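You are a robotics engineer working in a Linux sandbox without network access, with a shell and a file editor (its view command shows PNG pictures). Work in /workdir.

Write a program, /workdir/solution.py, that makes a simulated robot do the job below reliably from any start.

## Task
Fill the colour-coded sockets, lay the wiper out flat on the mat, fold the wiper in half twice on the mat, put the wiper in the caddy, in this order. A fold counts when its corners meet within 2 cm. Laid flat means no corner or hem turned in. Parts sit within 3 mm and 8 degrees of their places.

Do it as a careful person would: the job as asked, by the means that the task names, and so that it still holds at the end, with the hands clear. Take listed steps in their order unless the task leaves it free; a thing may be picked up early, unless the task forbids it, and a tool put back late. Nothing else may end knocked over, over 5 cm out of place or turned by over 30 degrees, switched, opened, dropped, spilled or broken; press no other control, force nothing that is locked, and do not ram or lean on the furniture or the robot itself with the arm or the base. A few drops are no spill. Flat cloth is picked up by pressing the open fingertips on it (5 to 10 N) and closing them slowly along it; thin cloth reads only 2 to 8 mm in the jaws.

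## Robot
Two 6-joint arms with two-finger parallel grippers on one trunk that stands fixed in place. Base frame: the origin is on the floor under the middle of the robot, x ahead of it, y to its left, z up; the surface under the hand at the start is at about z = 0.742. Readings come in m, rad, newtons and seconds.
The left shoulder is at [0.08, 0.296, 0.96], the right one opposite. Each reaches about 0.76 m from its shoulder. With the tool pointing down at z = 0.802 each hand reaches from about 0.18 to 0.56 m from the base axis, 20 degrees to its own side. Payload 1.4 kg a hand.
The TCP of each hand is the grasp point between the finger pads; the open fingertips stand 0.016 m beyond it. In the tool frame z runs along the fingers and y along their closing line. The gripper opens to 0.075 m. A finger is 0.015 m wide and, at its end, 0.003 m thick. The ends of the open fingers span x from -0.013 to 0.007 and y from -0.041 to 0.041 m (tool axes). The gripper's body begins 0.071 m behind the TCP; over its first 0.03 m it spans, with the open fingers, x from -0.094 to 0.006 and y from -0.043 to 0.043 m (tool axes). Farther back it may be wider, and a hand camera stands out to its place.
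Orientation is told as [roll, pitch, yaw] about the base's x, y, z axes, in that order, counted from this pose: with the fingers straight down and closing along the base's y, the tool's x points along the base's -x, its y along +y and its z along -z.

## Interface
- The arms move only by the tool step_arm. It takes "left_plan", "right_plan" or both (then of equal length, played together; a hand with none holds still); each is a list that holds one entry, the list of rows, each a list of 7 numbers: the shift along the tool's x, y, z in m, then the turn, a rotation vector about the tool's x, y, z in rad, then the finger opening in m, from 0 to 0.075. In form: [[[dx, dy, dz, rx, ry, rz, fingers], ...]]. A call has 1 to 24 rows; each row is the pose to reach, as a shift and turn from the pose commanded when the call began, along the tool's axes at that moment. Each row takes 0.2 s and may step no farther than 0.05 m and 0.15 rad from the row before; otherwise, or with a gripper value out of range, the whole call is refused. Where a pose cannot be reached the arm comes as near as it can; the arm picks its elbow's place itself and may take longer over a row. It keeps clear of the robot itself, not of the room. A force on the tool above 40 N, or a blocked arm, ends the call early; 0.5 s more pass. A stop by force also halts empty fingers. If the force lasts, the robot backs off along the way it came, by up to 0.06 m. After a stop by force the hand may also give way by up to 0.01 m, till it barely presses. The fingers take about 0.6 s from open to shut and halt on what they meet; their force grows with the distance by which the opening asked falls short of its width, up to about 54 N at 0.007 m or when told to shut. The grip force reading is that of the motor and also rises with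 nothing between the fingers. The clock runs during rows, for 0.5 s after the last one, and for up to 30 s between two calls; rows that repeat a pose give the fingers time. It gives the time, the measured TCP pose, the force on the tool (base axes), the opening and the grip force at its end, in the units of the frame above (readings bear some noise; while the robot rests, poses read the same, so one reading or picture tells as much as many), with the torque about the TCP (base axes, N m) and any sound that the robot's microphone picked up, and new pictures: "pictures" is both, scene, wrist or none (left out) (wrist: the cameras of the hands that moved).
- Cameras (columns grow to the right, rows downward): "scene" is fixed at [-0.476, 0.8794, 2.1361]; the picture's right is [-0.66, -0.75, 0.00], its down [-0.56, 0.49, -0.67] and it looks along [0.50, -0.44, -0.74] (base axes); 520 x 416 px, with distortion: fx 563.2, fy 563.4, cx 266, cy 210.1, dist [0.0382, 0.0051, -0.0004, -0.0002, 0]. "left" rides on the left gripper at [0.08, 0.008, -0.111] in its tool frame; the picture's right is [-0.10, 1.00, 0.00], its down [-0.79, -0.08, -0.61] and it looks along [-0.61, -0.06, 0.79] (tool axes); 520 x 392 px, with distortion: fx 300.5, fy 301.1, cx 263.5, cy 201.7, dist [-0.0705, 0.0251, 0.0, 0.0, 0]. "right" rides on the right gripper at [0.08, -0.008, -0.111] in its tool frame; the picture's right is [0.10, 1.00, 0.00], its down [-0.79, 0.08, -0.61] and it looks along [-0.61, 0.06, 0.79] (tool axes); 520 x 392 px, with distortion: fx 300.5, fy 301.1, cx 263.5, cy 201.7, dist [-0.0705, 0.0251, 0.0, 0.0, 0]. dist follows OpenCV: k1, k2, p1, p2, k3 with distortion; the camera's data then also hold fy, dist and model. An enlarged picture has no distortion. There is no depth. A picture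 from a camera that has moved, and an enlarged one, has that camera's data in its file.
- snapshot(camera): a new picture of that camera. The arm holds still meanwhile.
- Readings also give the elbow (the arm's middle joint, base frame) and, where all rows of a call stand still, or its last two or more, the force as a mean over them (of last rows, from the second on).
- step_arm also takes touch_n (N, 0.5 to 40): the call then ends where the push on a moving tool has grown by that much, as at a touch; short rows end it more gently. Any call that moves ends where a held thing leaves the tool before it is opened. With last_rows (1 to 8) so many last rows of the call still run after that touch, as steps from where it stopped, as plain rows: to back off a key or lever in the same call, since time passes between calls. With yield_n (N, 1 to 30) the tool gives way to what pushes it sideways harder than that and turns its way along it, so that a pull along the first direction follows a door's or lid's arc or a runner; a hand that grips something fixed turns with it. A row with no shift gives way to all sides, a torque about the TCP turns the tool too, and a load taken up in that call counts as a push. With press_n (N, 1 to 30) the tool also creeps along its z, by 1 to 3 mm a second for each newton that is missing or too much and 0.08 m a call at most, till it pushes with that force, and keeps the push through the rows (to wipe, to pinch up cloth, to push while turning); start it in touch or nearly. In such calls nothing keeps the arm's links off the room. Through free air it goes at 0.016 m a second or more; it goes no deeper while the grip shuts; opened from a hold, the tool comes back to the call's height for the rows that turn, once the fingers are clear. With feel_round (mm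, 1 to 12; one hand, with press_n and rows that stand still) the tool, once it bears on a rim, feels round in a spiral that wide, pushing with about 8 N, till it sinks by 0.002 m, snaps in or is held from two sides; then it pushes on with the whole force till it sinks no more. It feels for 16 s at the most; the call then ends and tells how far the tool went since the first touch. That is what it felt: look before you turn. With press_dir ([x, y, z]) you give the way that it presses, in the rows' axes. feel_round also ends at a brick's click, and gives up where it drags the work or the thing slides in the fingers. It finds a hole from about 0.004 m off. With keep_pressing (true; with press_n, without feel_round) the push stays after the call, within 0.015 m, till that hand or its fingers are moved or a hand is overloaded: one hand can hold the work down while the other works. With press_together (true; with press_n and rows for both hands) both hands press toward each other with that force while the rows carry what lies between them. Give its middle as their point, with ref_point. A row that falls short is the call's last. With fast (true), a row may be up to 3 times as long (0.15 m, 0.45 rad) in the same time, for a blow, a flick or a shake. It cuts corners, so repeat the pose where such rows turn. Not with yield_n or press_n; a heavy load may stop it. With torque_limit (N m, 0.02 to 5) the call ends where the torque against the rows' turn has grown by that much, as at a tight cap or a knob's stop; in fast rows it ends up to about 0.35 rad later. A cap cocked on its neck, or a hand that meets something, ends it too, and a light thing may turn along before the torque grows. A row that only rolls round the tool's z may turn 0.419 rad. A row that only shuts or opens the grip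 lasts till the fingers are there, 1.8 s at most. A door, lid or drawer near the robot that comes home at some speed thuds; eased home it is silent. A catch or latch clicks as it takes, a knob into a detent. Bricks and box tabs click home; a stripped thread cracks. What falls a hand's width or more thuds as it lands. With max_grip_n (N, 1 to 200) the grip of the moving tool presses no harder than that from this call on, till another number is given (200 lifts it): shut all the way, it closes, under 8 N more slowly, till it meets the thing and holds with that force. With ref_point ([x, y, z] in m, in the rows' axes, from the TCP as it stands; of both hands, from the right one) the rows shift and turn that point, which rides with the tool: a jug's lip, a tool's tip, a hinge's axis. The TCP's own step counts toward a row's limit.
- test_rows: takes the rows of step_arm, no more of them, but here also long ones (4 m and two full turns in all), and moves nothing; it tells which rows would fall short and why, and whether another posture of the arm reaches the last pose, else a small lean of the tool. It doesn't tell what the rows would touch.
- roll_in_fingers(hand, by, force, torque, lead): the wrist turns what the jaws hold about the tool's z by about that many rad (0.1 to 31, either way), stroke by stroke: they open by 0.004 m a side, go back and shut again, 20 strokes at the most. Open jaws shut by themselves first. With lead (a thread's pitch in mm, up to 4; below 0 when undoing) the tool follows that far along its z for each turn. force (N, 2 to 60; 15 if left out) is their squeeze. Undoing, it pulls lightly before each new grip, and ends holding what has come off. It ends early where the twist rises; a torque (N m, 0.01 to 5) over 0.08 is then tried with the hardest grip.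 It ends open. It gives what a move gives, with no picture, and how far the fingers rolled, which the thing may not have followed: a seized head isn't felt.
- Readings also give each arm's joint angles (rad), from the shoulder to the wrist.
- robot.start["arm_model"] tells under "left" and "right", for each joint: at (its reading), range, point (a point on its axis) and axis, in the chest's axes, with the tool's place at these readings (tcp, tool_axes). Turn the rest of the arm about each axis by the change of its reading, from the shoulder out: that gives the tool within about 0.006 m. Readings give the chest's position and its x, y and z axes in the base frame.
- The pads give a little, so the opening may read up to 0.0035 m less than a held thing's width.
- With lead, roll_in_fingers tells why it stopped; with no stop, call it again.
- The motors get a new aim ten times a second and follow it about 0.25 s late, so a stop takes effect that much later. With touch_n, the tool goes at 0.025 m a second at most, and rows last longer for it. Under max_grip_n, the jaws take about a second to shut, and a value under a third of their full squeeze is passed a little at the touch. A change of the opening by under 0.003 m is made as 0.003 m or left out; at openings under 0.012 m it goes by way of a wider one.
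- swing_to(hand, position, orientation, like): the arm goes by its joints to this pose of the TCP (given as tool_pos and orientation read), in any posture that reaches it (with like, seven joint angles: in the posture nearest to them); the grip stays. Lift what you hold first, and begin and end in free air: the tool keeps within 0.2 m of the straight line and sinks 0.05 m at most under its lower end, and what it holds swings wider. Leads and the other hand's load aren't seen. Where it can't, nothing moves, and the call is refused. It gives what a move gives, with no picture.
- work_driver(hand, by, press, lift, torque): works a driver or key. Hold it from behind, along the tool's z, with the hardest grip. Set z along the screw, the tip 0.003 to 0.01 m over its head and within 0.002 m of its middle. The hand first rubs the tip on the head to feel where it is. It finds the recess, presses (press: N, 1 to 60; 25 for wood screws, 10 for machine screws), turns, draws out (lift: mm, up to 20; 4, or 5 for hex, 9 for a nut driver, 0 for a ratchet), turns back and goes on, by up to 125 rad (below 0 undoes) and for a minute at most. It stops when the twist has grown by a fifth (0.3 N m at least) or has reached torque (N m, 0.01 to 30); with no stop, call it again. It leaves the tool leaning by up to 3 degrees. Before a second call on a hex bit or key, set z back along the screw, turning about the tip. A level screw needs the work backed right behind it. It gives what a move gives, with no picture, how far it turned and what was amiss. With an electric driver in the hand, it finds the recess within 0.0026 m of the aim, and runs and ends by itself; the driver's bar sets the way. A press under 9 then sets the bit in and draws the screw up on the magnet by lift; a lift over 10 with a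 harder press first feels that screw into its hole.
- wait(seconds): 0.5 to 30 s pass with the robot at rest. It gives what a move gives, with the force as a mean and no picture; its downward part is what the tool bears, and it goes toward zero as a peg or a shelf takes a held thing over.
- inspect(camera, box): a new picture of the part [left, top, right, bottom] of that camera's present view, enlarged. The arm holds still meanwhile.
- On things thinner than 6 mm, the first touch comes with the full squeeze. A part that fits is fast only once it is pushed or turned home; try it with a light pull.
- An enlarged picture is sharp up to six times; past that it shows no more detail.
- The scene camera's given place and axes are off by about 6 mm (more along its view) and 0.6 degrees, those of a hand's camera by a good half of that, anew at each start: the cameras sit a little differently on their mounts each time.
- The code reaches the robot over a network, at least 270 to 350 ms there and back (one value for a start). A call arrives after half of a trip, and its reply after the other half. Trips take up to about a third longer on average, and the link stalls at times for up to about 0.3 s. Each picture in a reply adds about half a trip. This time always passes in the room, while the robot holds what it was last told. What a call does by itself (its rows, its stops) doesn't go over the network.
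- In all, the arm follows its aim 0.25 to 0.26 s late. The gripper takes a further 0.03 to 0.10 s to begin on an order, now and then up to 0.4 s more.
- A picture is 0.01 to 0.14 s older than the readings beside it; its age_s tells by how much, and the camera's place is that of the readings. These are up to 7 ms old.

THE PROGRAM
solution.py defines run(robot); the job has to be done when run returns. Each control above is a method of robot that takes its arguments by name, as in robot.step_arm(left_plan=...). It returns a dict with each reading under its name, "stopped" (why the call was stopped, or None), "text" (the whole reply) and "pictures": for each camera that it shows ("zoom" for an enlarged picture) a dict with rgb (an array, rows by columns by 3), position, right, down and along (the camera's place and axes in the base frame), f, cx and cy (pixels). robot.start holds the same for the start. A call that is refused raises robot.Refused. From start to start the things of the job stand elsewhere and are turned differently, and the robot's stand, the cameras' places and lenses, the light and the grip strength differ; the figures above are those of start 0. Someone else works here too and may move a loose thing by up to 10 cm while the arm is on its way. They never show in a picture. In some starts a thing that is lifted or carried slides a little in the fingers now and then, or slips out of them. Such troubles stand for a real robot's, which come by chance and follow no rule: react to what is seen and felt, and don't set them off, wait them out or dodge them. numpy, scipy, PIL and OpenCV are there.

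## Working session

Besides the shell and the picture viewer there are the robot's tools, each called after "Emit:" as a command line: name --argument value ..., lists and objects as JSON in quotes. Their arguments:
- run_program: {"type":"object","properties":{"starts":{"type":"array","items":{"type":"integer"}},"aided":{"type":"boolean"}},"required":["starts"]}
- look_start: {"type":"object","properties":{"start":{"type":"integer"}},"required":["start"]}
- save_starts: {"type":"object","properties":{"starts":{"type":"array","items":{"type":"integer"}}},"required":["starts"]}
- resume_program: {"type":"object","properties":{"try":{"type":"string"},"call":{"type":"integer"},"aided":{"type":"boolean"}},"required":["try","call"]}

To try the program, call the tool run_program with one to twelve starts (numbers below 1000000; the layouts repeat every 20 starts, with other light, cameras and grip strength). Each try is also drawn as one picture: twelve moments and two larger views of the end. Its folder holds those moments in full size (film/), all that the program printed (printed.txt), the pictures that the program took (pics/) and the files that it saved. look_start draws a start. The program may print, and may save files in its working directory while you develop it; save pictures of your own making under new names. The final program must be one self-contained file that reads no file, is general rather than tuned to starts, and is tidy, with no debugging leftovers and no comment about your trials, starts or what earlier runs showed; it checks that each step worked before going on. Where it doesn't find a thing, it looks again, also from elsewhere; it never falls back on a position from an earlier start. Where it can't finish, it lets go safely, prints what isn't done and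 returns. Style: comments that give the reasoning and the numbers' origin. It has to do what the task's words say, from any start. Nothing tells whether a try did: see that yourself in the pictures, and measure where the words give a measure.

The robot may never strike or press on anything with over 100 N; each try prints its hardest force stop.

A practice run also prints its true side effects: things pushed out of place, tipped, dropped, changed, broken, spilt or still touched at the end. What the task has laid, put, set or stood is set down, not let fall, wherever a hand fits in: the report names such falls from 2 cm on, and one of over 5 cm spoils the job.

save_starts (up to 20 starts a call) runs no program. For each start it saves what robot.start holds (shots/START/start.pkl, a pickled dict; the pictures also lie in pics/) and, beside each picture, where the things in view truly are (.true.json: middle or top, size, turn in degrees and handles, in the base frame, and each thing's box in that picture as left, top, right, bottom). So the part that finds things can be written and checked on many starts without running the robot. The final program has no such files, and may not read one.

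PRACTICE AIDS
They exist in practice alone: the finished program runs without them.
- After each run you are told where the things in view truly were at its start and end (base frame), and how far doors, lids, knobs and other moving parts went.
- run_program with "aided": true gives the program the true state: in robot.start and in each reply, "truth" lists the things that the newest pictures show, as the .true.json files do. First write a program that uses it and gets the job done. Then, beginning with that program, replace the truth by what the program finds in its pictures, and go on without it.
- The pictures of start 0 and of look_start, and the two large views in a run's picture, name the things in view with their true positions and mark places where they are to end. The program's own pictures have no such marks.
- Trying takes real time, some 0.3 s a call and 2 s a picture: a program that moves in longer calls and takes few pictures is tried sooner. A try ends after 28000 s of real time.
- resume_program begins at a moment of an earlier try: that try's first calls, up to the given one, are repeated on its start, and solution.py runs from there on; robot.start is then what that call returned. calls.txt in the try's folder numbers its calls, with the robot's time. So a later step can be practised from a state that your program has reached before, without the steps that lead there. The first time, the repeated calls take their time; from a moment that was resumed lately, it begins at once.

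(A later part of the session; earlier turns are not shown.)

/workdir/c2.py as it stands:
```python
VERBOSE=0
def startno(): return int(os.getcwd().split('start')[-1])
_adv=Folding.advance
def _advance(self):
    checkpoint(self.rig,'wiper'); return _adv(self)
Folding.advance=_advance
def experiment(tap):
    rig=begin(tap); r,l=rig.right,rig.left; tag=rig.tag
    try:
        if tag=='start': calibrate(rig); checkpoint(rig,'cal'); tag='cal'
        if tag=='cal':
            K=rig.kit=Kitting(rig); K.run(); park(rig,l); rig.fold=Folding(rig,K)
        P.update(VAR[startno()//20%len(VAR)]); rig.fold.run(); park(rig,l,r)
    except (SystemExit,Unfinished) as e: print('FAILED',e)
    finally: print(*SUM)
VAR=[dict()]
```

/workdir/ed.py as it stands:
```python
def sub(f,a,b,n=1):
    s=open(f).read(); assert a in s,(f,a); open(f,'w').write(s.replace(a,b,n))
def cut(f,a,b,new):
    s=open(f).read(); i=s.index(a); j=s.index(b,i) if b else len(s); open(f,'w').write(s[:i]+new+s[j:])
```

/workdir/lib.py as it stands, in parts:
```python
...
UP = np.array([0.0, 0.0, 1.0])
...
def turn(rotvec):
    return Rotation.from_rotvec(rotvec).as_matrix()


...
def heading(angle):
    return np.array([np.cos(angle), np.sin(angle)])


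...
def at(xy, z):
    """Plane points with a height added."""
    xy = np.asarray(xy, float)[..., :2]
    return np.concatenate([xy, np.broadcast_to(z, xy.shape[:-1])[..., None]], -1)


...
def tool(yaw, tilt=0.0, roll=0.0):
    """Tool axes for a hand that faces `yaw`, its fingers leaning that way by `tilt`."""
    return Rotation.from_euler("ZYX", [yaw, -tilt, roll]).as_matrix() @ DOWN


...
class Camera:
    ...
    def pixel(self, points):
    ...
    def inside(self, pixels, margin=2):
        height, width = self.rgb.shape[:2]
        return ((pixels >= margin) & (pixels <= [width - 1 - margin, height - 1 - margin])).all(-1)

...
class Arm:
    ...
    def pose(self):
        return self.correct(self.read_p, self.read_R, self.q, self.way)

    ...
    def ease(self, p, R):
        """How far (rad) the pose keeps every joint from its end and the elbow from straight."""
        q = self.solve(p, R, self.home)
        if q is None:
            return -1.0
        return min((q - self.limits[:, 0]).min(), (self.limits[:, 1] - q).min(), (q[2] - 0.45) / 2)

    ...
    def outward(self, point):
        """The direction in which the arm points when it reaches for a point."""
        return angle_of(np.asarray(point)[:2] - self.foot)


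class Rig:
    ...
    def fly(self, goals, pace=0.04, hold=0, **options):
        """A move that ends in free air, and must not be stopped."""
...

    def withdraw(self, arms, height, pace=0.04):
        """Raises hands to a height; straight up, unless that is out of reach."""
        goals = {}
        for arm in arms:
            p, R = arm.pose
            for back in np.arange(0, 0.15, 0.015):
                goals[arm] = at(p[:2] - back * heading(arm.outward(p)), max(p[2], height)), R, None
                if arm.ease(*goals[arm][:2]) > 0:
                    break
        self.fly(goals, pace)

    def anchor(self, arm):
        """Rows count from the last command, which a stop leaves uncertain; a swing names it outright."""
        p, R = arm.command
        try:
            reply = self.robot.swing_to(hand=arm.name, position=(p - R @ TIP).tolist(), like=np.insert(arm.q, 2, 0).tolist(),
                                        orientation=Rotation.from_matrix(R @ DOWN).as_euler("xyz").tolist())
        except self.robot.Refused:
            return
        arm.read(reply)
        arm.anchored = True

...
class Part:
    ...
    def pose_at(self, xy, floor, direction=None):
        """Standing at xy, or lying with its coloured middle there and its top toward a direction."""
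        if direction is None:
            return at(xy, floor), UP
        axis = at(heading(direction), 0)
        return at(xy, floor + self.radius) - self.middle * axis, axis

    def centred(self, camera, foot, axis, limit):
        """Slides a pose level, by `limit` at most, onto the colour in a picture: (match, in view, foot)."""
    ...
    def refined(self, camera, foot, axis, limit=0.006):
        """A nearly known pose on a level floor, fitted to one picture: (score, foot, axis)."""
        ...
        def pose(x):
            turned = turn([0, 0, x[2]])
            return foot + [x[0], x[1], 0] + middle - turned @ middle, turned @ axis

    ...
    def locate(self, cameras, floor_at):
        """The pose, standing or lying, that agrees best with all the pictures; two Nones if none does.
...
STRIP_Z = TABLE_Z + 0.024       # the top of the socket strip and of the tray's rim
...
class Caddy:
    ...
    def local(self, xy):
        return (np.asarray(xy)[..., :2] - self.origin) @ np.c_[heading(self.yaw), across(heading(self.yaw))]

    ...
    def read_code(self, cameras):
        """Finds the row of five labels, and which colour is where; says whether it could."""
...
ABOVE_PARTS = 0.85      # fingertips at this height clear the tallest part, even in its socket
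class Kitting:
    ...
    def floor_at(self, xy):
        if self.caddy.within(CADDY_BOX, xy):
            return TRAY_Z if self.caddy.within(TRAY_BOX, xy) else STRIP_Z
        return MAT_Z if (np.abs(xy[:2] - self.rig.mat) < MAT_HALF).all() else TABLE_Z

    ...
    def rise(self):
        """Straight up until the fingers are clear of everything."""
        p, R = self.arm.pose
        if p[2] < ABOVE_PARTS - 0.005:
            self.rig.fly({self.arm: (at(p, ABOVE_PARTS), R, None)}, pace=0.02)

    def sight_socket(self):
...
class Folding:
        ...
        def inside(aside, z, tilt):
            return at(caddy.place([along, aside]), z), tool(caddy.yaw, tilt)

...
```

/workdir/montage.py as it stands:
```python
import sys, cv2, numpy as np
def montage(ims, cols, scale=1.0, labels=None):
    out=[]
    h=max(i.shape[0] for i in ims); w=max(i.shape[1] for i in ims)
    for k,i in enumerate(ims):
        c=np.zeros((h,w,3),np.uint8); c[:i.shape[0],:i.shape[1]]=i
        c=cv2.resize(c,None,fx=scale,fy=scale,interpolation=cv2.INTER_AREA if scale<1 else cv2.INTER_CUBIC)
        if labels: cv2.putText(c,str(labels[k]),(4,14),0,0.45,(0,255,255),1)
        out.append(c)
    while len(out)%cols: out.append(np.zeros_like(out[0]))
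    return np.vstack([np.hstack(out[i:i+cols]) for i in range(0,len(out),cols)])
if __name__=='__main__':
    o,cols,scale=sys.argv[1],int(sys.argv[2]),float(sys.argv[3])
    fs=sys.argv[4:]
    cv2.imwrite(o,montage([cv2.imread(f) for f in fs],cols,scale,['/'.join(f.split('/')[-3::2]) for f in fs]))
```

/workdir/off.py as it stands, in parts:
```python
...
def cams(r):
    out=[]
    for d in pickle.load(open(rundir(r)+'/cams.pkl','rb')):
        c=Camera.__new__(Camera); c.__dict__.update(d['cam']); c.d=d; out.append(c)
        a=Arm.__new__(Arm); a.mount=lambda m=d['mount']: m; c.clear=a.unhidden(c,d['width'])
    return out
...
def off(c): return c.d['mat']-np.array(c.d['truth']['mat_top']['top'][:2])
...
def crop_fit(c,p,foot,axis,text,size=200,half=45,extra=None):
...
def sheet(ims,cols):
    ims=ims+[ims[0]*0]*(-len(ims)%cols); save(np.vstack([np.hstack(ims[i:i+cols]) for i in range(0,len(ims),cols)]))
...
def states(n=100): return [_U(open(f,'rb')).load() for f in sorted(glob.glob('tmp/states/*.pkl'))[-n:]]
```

View /workdir/runs/121_start27/film.png

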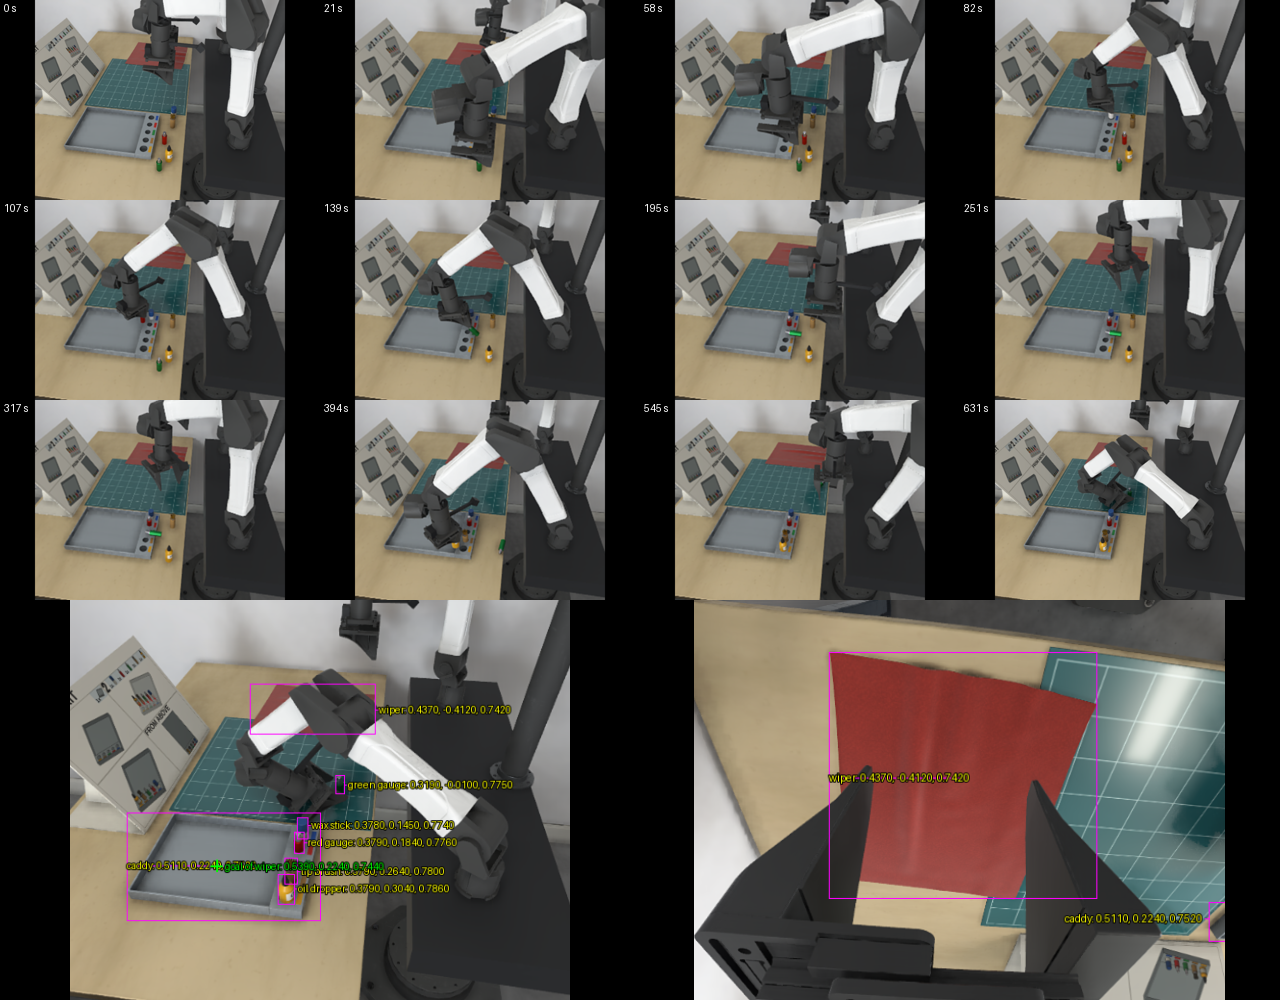

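```bash
cd /workdir; sed -n 1,262p src/50_parts.py
```

```text
# ---------------------------------------------------------------------------------------------
# The parts and the caddy, and how they are found
# ---------------------------------------------------------------------------------------------

class Part:
    """A round part.  Its pose is its foot's middle and the direction from there to its top."""

    def __init__(self, name, colour, rings, paint, crisp):
        self.name, self.colour = name, colour
        self.rings = np.array(rings) / 1000     # (height, radius) from the foot up
        self.paint = paint                      # between rings: 1 the code's colour, 0 another, 2 either
        self.crisp = crisp                      # the rings that show as sharp edges
        self.radius, self.height = self.rings[0, 1], self.rings[-1, 0]
        painted = [self.rings[i:i + 2, 0] for i, kind in enumerate(paint) if kind == 1]
        self.middle = (np.min(painted) + np.max(painted)) / 2
        self.foot = self.axis = None
        self.seated = False
        self.mishaps = 0

    def circles(self, camera, foot, axis, angles):
        """Points on all rings, at angles counted from the side that faces the camera."""
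        side = unit(np.cross(axis, camera.p - foot))
        spokes = np.cos(angles)[..., None] * np.cross(side, axis) + np.sin(angles)[..., None] * side
        return foot + self.rings[:, :1, None] * axis + self.rings[:, 1:, None] * spokes

    def wire(self, camera, foot, axis):
        """Its outline and the near halves of its rings, as fit_edges takes them."""
        away = np.linalg.norm(np.cross(axis, camera.p - foot))
        rim = np.arccos(np.minimum(self.rings[:, 1:] / away, 0.9))       # where the view grazes each ring
        arcs = [self.circles(camera, foot, axis, rim * np.linspace(-0.9, 0.9, 17) + d)[self.crisp] for d in (0, 0.01)]
        sides = self.circles(camera, foot, axis, rim * [-1, 1])
        edges = [[points.reshape(-1, 3) for points in arcs]]
        for i, length in enumerate(np.diff(self.rings[:, 0])):
            shares = np.linspace(0, 1, int(length / 0.002) + 2)[1:-1, None, None]
            edges.append([(sides[i] + (shares + d) * (sides[i + 1] - sides[i])).reshape(-1, 3) for d in (0, 0.01)])
        return tuple(np.concatenate(points) for points in zip(*edges))

    def surface(self):
        """Points about 1 cm apart on the part where it now is."""
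        heights = np.linspace(0, self.height, 9)
        radii = np.interp(heights, *self.rings.T)
        side = unit(np.cross(self.axis, [0.3, 0.5, 0.8]))
        spokes = turn(np.linspace(0, 2 * np.pi, 10, endpoint=False)[:, None] * self.axis) @ side
        spokes = np.r_[spokes, np.zeros((1, 3))]
        return (self.foot + heights[:, None, None] * self.axis + radii[:, None, None] * spokes).reshape(-1, 3)

    def sunk(self):
        """What shows of it when it stands in its socket."""
        other = copy.copy(self)
        other.rings = np.maximum(self.rings, [STRIP_Z - TRAY_Z, 0])
        return other

    def overlap(self, camera, foot, axis):
        """How well (0 to 1) a pose explains where a picture shows this part's colour.

        Also gives the share of the part that is in view, and the shift (pixels) that would help.
        """
        if not hasattr(camera, "colours"):
            camera.colours = colour_masks(camera.rgb)
        rings = camera.pixel(self.circles(camera, foot, axis, np.linspace(0, 2 * np.pi, 12, endpoint=False)))
        margin = 0.3 * np.ptp(rings[0], axis=0).max()
        low = np.clip(rings.min((0, 1)) - margin, 0, camera.clear.shape[::-1]).astype(int)
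        high = np.clip(rings.max((0, 1)) + margin, 0, camera.clear.shape[::-1]).astype(int)
        if not camera.inside(rings).any():
            return 0.0, 0.0, np.zeros(2)
        drawn = np.zeros((high - low)[::-1], np.uint8)
        for i in range(len(self.paint))[::1 if (camera.p - foot) @ axis > self.middle else -1]:    # far ones first
            hull = cv2.convexHull(np.round((rings[i:i + 2].reshape(-1, 2) - low) * 16).astype(np.int32))
            cv2.fillConvexPoly(drawn, hull, self.paint[i], shift=4)
        window = np.s_[low[1]:high[1], low[0]:high[0]]
        counts = camera.clear[window] & (drawn != 2)
        expected, seen = counts & (drawn == 1), counts & camera.colours[self.colour][window]
        pieces = ndimage.label(seen)[0]
        touching = np.unique(pieces[seen & (drawn > 0)])
        if len(touching):       # a patch that stands apart is another thing, such as the socket's label
            seen = np.isin(pieces, touching)
        in_view = sample(camera.clear, rings).mean() ** 2
        if not expected.any() or not seen.any():
            return 0.0, in_view, np.zeros(2)
        # The best shift lays the most of the colour where it belongs.
        half = np.array(drawn.shape) // 3
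        pattern = np.float32([0, 1, 0.4])[drawn]
        fits = cv2.matchTemplate(np.pad(seen, np.c_[half, half]).astype(np.float32), pattern, cv2.TM_CCORR)
        shift = (np.argwhere(fits > 0.98 * fits.max()).mean(0) - half)[::-1]
        return (expected & seen).sum() / (expected | seen).sum(), in_view, shift

    def pose_at(self, xy, floor, direction=None):
        """Standing at xy, or lying with its coloured middle there and its top toward a direction."""
        if direction is None:
            return at(xy, floor), UP
        axis = at(heading(direction), 0)
        return at(xy, floor + self.radius) - self.middle * axis, axis

    def centred(self, camera, foot, axis, limit):
        """Slides a pose level, by `limit` at most, onto the colour in a picture: (match, in view, foot)."""
        middle = start = foot + self.middle * axis
        for rounds in range(3):
            match, in_view, shift = self.overlap(camera, middle - self.middle * axis, axis)
            if match < 0.05 or rounds == 2:
                return match, in_view, middle - self.middle * axis
            step = at(camera.on_plane(camera.pixel(middle) + shift, start[2]) - start[:2], 0)
            middle = start + step * min(1, limit / (np.linalg.norm(step) + 1e-9))

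    def refined(self, camera, foot, axis, limit=0.006):
        """A nearly known pose on a level floor, fitted to one picture: (score, foot, axis)."""
        foot = self.centred(camera, foot, axis, limit)[2]
        middle = self.middle * axis

        def pose(x):
            turned = turn([0, 0, x[2]])
            return foot + [x[0], x[1], 0] + middle - turned @ middle, turned @ axis

        x, share = fit_edges(camera, lambda x: self.wire(camera, *pose(x)), [0, 0, 0], [0.003, 0.003, 0.2],
                             [0.004, 0.002, 0.001])
        return (self.overlap(camera, *pose(x))[0] + share) / 2, *pose(x)

    def stands_out(self, camera, foot, axis):
        """How much its unpainted sections differ from its paint and from the floor: little, if the pose is end for end."""
        rings = self.circles(camera, foot, axis, np.linspace(-0.6, 0.6, 5))
        points, painted = np.linspace(rings[:-1], rings[1:], 7, axis=1)[:, 1:-1], np.equal(self.paint, 1)
        beside = (self.radius + 0.008) * unit(np.cross(axis, camera.p - foot))
        own, *floors = (camera.sample(shades(camera), points[~painted] + k * beside) for k in (0, -1, 1))
        paint = np.median(camera.sample(shades(camera), points[painted]), (0, 1, 2))
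        return np.min([dist(own, other) for other in (paint, *floors)], 0).mean()

    def locate(self, cameras, floor_at):
        """The pose, standing or lying, that agrees best with all the pictures; two Nones if none does.

        From one place a standing part can look like a lying one; from two it can't.
        """
        matches = []
        for camera in cameras:
            self.overlap(camera, camera.p + camera.R[:, 2], UP)
            mask = opened(camera.colours[self.colour] & camera.clear, 1)
            _, _, stats, middles = cv2.connectedComponentsWithStats(mask.astype(np.uint8))
            for area, pixel in zip(stats[1:, cv2.CC_STAT_AREA], middles[1:]):
                distance = dist(at(camera.on_plane(pixel, TABLE_Z), TABLE_Z), camera.p)
                # The colour shows over 1.5 to 30 square cm, whichever way a part faces.
                if distance > 0.6 or not 1.5e-4 < area * (distance / camera.f) ** 2 < 30e-4:
                    continue
                for floor in {floor_at(camera.on_plane(pixel, TABLE_Z + z)) for z in (0.01, 0.025, 0.04)}:
                    for direction in (None, *np.arange(0, 2 * np.pi, np.pi / 8)):
                        xy = camera.on_plane(pixel, floor + (self.middle if direction is None else self.radius))
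                        foot, axis = self.pose_at(xy, floor, direction)
                        match, in_view, foot = self.centred(camera, foot, axis, 0.02)
                        if match > 0.35 and in_view > 0.5 and floor_at(foot + self.middle * axis) == floor:
                            # Views agree to 5 mm.  A pose that few of them show starts with a doubt.
                            votes = [self.centred(other, foot, axis, 0.005)[:2] for other in cameras] + [(0.3, 0.4)]
                            votes, weights = np.transpose(votes)
                            matches.append((votes @ weights / weights.sum() + 0.1 * axis[2], camera, foot, axis))
        # The colour alone doesn't tell top from foot; the edges of the whole shape do.
        fits = []
        for agreement, camera, foot, axis in sorted(matches, key=lambda match: -match[0])[:6]:
            score, foot, axis = self.refined(camera, foot, axis)
            fits.append((agreement + score, foot, axis))
        score, foot, axis = max(fits, key=lambda fit: fit[0], default=(0, None, None))
        return (foot, axis) if score > 0.95 else (None, None)       # true matches reach 1.2 to 1.8


def kit():
    """The five parts, measured in close pictures (mm)."""
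    gauge = [(0, 9.9), (44, 9.9), (45, 5.5), (65, 5.5)], (1, 1, 0), [0, 1, 3]
    return [Part("wax stick", "blue", [(0, 11.4), (34.7, 11.4), (61, 11.4)], (0, 1), [0, 1, 2]),
            Part("red gauge", "red", *gauge), Part("green gauge", "green", *gauge),
            Part("tip brush", "brown", [(0, 11), (48.5, 11), (49.5, 8), (71, 9.7)], (1, 1, 2), [0, 1]),
            Part("oil dropper", "yellow", [(0, 13.5), (24, 13.5), (44, 13.5), (52, 13.5), (63, 6.5), (84, 2.7)],
                 (1, 2, 1, 1, 0), [0, 4])]


STRIP_Z = TABLE_Z + 0.024       # the top of the socket strip and of the tray's rim
TRAY_Z = TABLE_Z + 0.004        # the floor of the tray and of the sockets
PITCH = 0.04
LABEL_HALF = np.array([0.005, 0.013])
LABEL_AHEAD = -0.024            # from its socket, along the caddy
CADDY_BOX = np.array([[-0.033, -0.108], [0.297, 0.108]])    # from the middle socket: along, across
TRAY_BOX = np.array([[0.031, -0.1], [0.289, 0.1]])


def find_labels(camera):
    """The colour labels in a picture, as (colour, place, direction of the long side)."""
    points = plane_grid(camera.on_plane(camera.pixel(camera.p + camera.R[:, 2]), STRIP_Z), 0.3, 0.001)
    pixels = camera.pixel(at(points, STRIP_Z)).astype(np.float32)
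    a, b = tints(cv2.remap(camera.rgb, pixels, None, cv2.INTER_LINEAR))
    seen = cv2.remap(camera.clear.astype(np.uint8), pixels, None, cv2.INTER_NEAREST) > 0
    pieces = ndimage.label(opened((np.hypot(a, b) > 0.2) & seen, 1))[0]
    labels = []
    for number, window in enumerate(ndimage.find_objects(pieces), 1):
        piece = pieces[window] == number
        if 170 < piece.sum() < 400:         # 26 by 10 mm, give or take the blur
            spots = points[window][piece]
            spread, axes = np.linalg.eigh(np.cov(spots.T))
            if np.all(np.abs(np.sqrt(3 * spread) - LABEL_HALF) < 0.0017) and piece.sum() > 1e7 * np.sqrt(spread.prod()):
                u, v = np.median(a[window][piece]), np.median(b[window][piece])
                colour = "blue" if v < -0.15 else "green" if u < 0 else "red" if u > v else \
                    "yellow" if v > 0.58 else "brown"
                labels.append((colour, spots.mean(0), axes[:, 1]))
    return labels


class Caddy:
    """The caddy's pose, given by its middle socket and the direction from there into the tray."""

    def __init__(self):
        self.origin, self.yaw = None, 0.0
        self.slots = None       # for each colour, how many pitches its socket lies to the left of the middle

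    def place(self, local, pose=None):
        x, y, yaw = (*self.origin, self.yaw) if pose is None else pose
        local = np.asarray(local, float)
        return [x, y] + local[..., :1] * heading(yaw) + local[..., 1:] * across(heading(yaw))

    def local(self, xy):
        return (np.asarray(xy)[..., :2] - self.origin) @ np.c_[heading(self.yaw), across(heading(self.yaw))]

    def socket(self, part):
        return self.place([0, self.slots[part.colour] * PITCH])

    def within(self, box, xy, margin=0.0):
        local = self.local(xy)
        return ((local > box[0] - margin) & (local < box[1] + margin)).all(-1)

    def read_code(self, cameras):
        """Finds the row of five labels, and which colour is where; says whether it could."""
        labels = [label for camera in cameras for label in find_labels(camera)]
        for _, middle, along in labels:
            along = along * np.sign(along[1])       # the caddy's front faces the robot
            row = {}
            for colour, place, _ in labels:
                slot = round((place - middle) @ along / PITCH)
                if abs(slot) <= 2 and dist(place, middle + slot * PITCH * along) < 0.008:
                    row[colour] = slot
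            if sorted(row.values()) == [-2, -1, 0, 1, 2]:
                self.slots = row
                return any([self.sight(camera) for camera in cameras])
        return False

    def sight(self, camera):
        """Takes the pose from a picture that shows two labels or more; says whether it did."""
        labels = find_labels(camera)
        poses = []
        for colour, place, along in labels:
            for other, there, _ in labels:
                gap = (self.slots[other] - self.slots[colour]) * PITCH
                if gap > 0 and abs(dist(place, there) - gap) < 0.004 and abs(unit(there - place) @ along) > 0.97:
                    yaw = angle_of(there - place) - np.pi / 2
                    poses.append((gap, *self.place([-LABEL_AHEAD, -self.slots[colour] * PITCH], (*place, yaw)), yaw))
        if not poses:
            return False
        *origin, self.yaw = max(poses)[1:]
        self.origin = np.array(origin)
        return True

    def wire(self, pose):
        """The outlines of the labels, as fit_edges takes them."""
        corners = LABEL_HALF * [[-1, -1], [-1, 1], [1, 1], [1, -1], [-1, -1]]
        ring = np.concatenate([np.linspace(a, b, count)[1:-1]
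                               for a, b, count in zip(corners, corners[1:], (12, 7, 12, 7))])
        onward = ring + 0.001 * (np.abs(ring) < LABEL_HALF - 1e-6)
        middles = np.array([[[LABEL_AHEAD, slot * PITCH]] for slot in self.slots.values()])
        return tuple(at(self.place((middles + points).reshape(-1, 2), pose), STRIP_Z) for points in (ring, onward))
```

```bash
cd /workdir; cat > t42.py <<'E'
from off import *
from montage import montage
C=[c for c in cams('121_start27') if 101<=c.d['n']<=122 and not c.d['zoom']]
t=C[2].d['truth']['green gauge']; print(t, off(C[2]))
rig=[s for s in states(400) if s[4]=='cal' and abs(s[0].mat-C[0].d['mat']).max()<1e-5][0][0]
K=Kitting(rig); K.caddy.read_code(C) or K.caddy.read_code([c for c in cams('121_start27') if 40<=c.d['n']<=45]); print(K.caddy.origin)
p=K.parts[2]
ims=[];lab=[]
for c in C:
    x=np.array(t['centre'])+at(off(c),0); u,v=c.pixel(x).astype(int)
    if c.inside(np.array([u,v]),30):
        best=max((p.centred(c,*p.pose_at(x[:2],STRIP_Z,d),0.02)[0],d) for d in np.arange(0,2*np.pi,np.pi/8))
        f,a=p.pose_at(x[:2],STRIP_Z,best[1]); s,f,a=p.refined(c,f,a,0.02); print(c.d['n'],np.round(best,2),round(s,2),f,a,K.floor_at(f+p.middle*a),K.caddy.local(f+p.middle*a))
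        ims.append(crop_fit(c,p,f,a,'%.2f'%s))
sheet(ims,5)
print(p.locate(C,K.floor_at))
E
python3 t42.py
```

```text
{'name': 'green gauge', 'centre': [0.353, 0.236, 0.774], 'size': [0.02, 0.02, 0.065], 'yaw': 89.0, 'tilt': 89, 'foot_top_z': [0.761, 0.787]} [-0.0007 -0.0095]
[0.3773 0.2179]
102 [0.87 0.  ] 0.7 [0.3178 0.2287 0.7739] [ 0.9986 -0.0533  0.    ] 0.74 [-0.037   0.0095]
104 [0.91 0.  ] 0.66 [0.3189 0.227  0.7739] [ 0.9998 -0.0203  0.    ] 0.74 [-0.0359  0.0086]
106 [0.89 0.  ] 0.73 [0.3211 0.2286 0.7739] [ 0.9996 -0.0275  0.    ] 0.74 [-0.0338  0.0101]
108 [0.86 0.  ] 0.72 [0.3191 0.2301 0.7739] [ 0.9986 -0.0535  0.    ] 0.74 [-0.0357  0.011 ]
110 [0.92 0.  ] 0.67 [0.3193 0.2292 0.7739] [ 0.9996 -0.027   0.    ] 0.74 [-0.0355  0.0107]
120 [0.92 0.  ] 0.71 [0.3178 0.2264 0.7739] [0.9947 0.1033 0.    ] 0.74 [-0.0371  0.0108]
(None, None)
```

View /workdir/tmp/a.png

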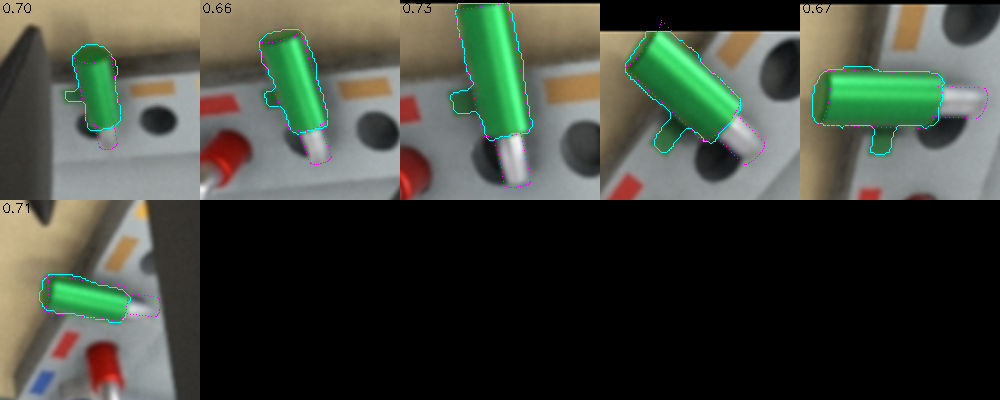

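```bash
cd /workdir; cat > e.py <<'E'
from ed import *
sub('src/50_parts.py','''                        if match > 0.35 and in_view > 0.5 and floor_at(foot + self.middle * axis) == floor:
''','''                        borne = any(floor_at(foot + share * self.height * axis) == floor for share in (0.35, 0.6))
                        if match > 0.35 and in_view > 0.5 and borne:
''')
cut('src/20_arm.py','    def withdraw(self, arms, height, pace=0.04):','    def anchor(self, arm):','''    def withdraw(self, arms, height, pace=0.04):
        """Raises hands to a height.  Where that is out of reach, they come more upright, or else draw in."""
        goals = {}
        for arm in arms:
            p, R = arm.pose
            for share, back in [(share, 0) for share in (0, 0.3, 0.6, 1)] + [(0, 0.015 * k) for k in range(1, 10)]:
                goals[arm] = (at(p[:2] - back * heading(arm.outward(p)), max(p[2], height)),
                              turn(share * np.cross(UP, R[:, 2])) @ R, None)
                if arm.ease(*goals[arm][:2]) > 0.01:
                    break
        self.fly(goals, pace)

''')
sub('src/55_kitting.py','''        """Straight up until the fingers are clear of everything."""
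        p, R = self.arm.pose
        if p[2] < ABOVE_PARTS - 0.005:
            self.rig.fly({self.arm: (at(p, ABOVE_PARTS), R, None)}, pace=0.02)
''','''        """Up until the fingers are clear of everything."""
        if self.arm.pose[0][2] < ABOVE_PARTS - 0.005:
            self.rig.withdraw([self.arm], ABOVE_PARTS, pace=0.02)
''')
E
python3 e.py; ./mk.sh cdev.py c2.py; python3 t42.py | tail -1; python3 - <<'E'
from lib import *
R=tool(0.3,0.7); print((turn(np.cross(UP,R[:,2]))@R)[:,2], R[:,2])
E
sed -n '/^def park/,/^$/p;/^def calibrate/,$p' src/30_mat.py
```

```text
(array([0.321 , 0.2286, 0.7739]), array([ 0.9996, -0.0274,  0.    ]))
[ 0.05326325  0.01647625 -0.99844457] [ 0.61544466  0.19037934 -0.76484219]
def park(rig, *arms):
    """Takes hands up and out to their own sides, where they hide nothing and are in nobody's way."""
    if min(arm.pose[0][2] for arm in arms) < 0.85:      # the parts reach up to 0.83
        rig.withdraw(arms, 0.86)
    rig.fly({arm: (np.array([0.27, 0.42 * arm.side, 0.93]), tool(0), None) for arm in arms})

def calibrate(rig):
    """Finds the mat and, from pictures of its grid, the errors of both arms and their cameras."""
    park(rig, *rig.arms)
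    scene = Camera(rig.robot.snapshot(camera="scene")["pictures"]["scene"])
    points = plane_grid((0.45, 0.0), (0.4, 0.6), 0.01)
    seen = opened(scene.sample(mat_colour(cv2.medianBlur(scene.rgb, 5), 1.3), at(points, MAT_Z)) > 0.5, 2)
    # If the scene camera can't see it, the first views are aimed at the table ahead.
    middle = np.percentile(points[seen], [3, 97], axis=0).mean(0) if seen.sum() > 200 else np.array([0.45, 0.0])

    # Ahead, to the arm's side, height, yaw toward the other side, tilt and roll: views that turn
    # each wrist joint both ways.  The later ones stand in for views that show too little grid.
    views = [(-0.17, 0.04, 0.94, 0.3, 0.0, 0.0), (-0.03, 0.10, 0.88, 0.7, 0.45, 0.0),
             (-0.08, 0.06, 0.87, 1.45, 0.15, 0.15), (-0.16, -0.02, 0.87, 1.0, -0.1, -0.2),
             (-0.17, 0.12, 0.86, -0.2, 0.15, 0.15), (-0.11, 0.08, 0.87, 0.6, 0.0, 0.0),
             (-0.14, 0.0, 0.92, 0.8, 0.1, 0.0), (-0.2, 0.1, 0.9, 0.3, 0.2, -0.1), (-0.1, 0.14, 0.9, 1.1, 0.2, 0.0)]
    for arm in (rig.right, rig.left):
        cameras, tips = [], []
        between_tips = arm.camera_at(np.zeros(3), np.eye(3)).pixel(APEXES).mean(0)
        for ahead, aside, z, yaw, tilt, roll in views:
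            p = at(middle + [ahead, aside * arm.side], z)
            R = tool(-yaw * arm.side, tilt, roll * arm.side)
            for _ in range(8):          # a view that is out of reach is taken from nearer by
                if arm.ease(p, R) < 0.05:
                    p[:2] -= 0.015 * heading(arm.outward(p))
            p[0] = max(p[0], 0.27)      # keeps the camera off the robot's own deck
            if arm.ease(p, R) < 0.02:
                continue
            rig.fly({arm: (p, R, OPEN)}, hold=1)
            camera = rig.look(arm)
            seen = fit_grid(camera, middle)
            if seen is None:
                continue
            if not cameras:
                # The first view settles which cell is which.  For the first arm it also places the
                # mat, and with that the frame in which everything else is measured.
                if rig.mat is None:
                    middle = middle - (seen.p - camera.p)[:2]
                    seen = seen.placed(at(camera.p, seen.p[2]), seen.R)
                    middle = rig.mat = middle + mat_evidence([seen], middle)
                else:
                    seen = seen.placed(seen.p - at(mat_evidence([seen], middle), 0), seen.R)
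            cameras.append(seen)
            arm.learn(seen)
            if len(cameras) >= 3:
                tips.append(rig.look(arm, np.r_[between_tips - [108, 81], between_tips + [108, 81]]))
            if len(cameras) >= 6:
                arm.apex_rays = find_fingertips(arm, tips)
                if arm.apex_rays is not None:
                    break
        if len(cameras) < 4 or np.any(np.abs(mat_evidence(cameras, middle)) > CELL / 2):
            raise Unfinished(f"the {arm.name} camera can't make out the mat's grid")
        arm.refit()
        park(rig, arm)
```

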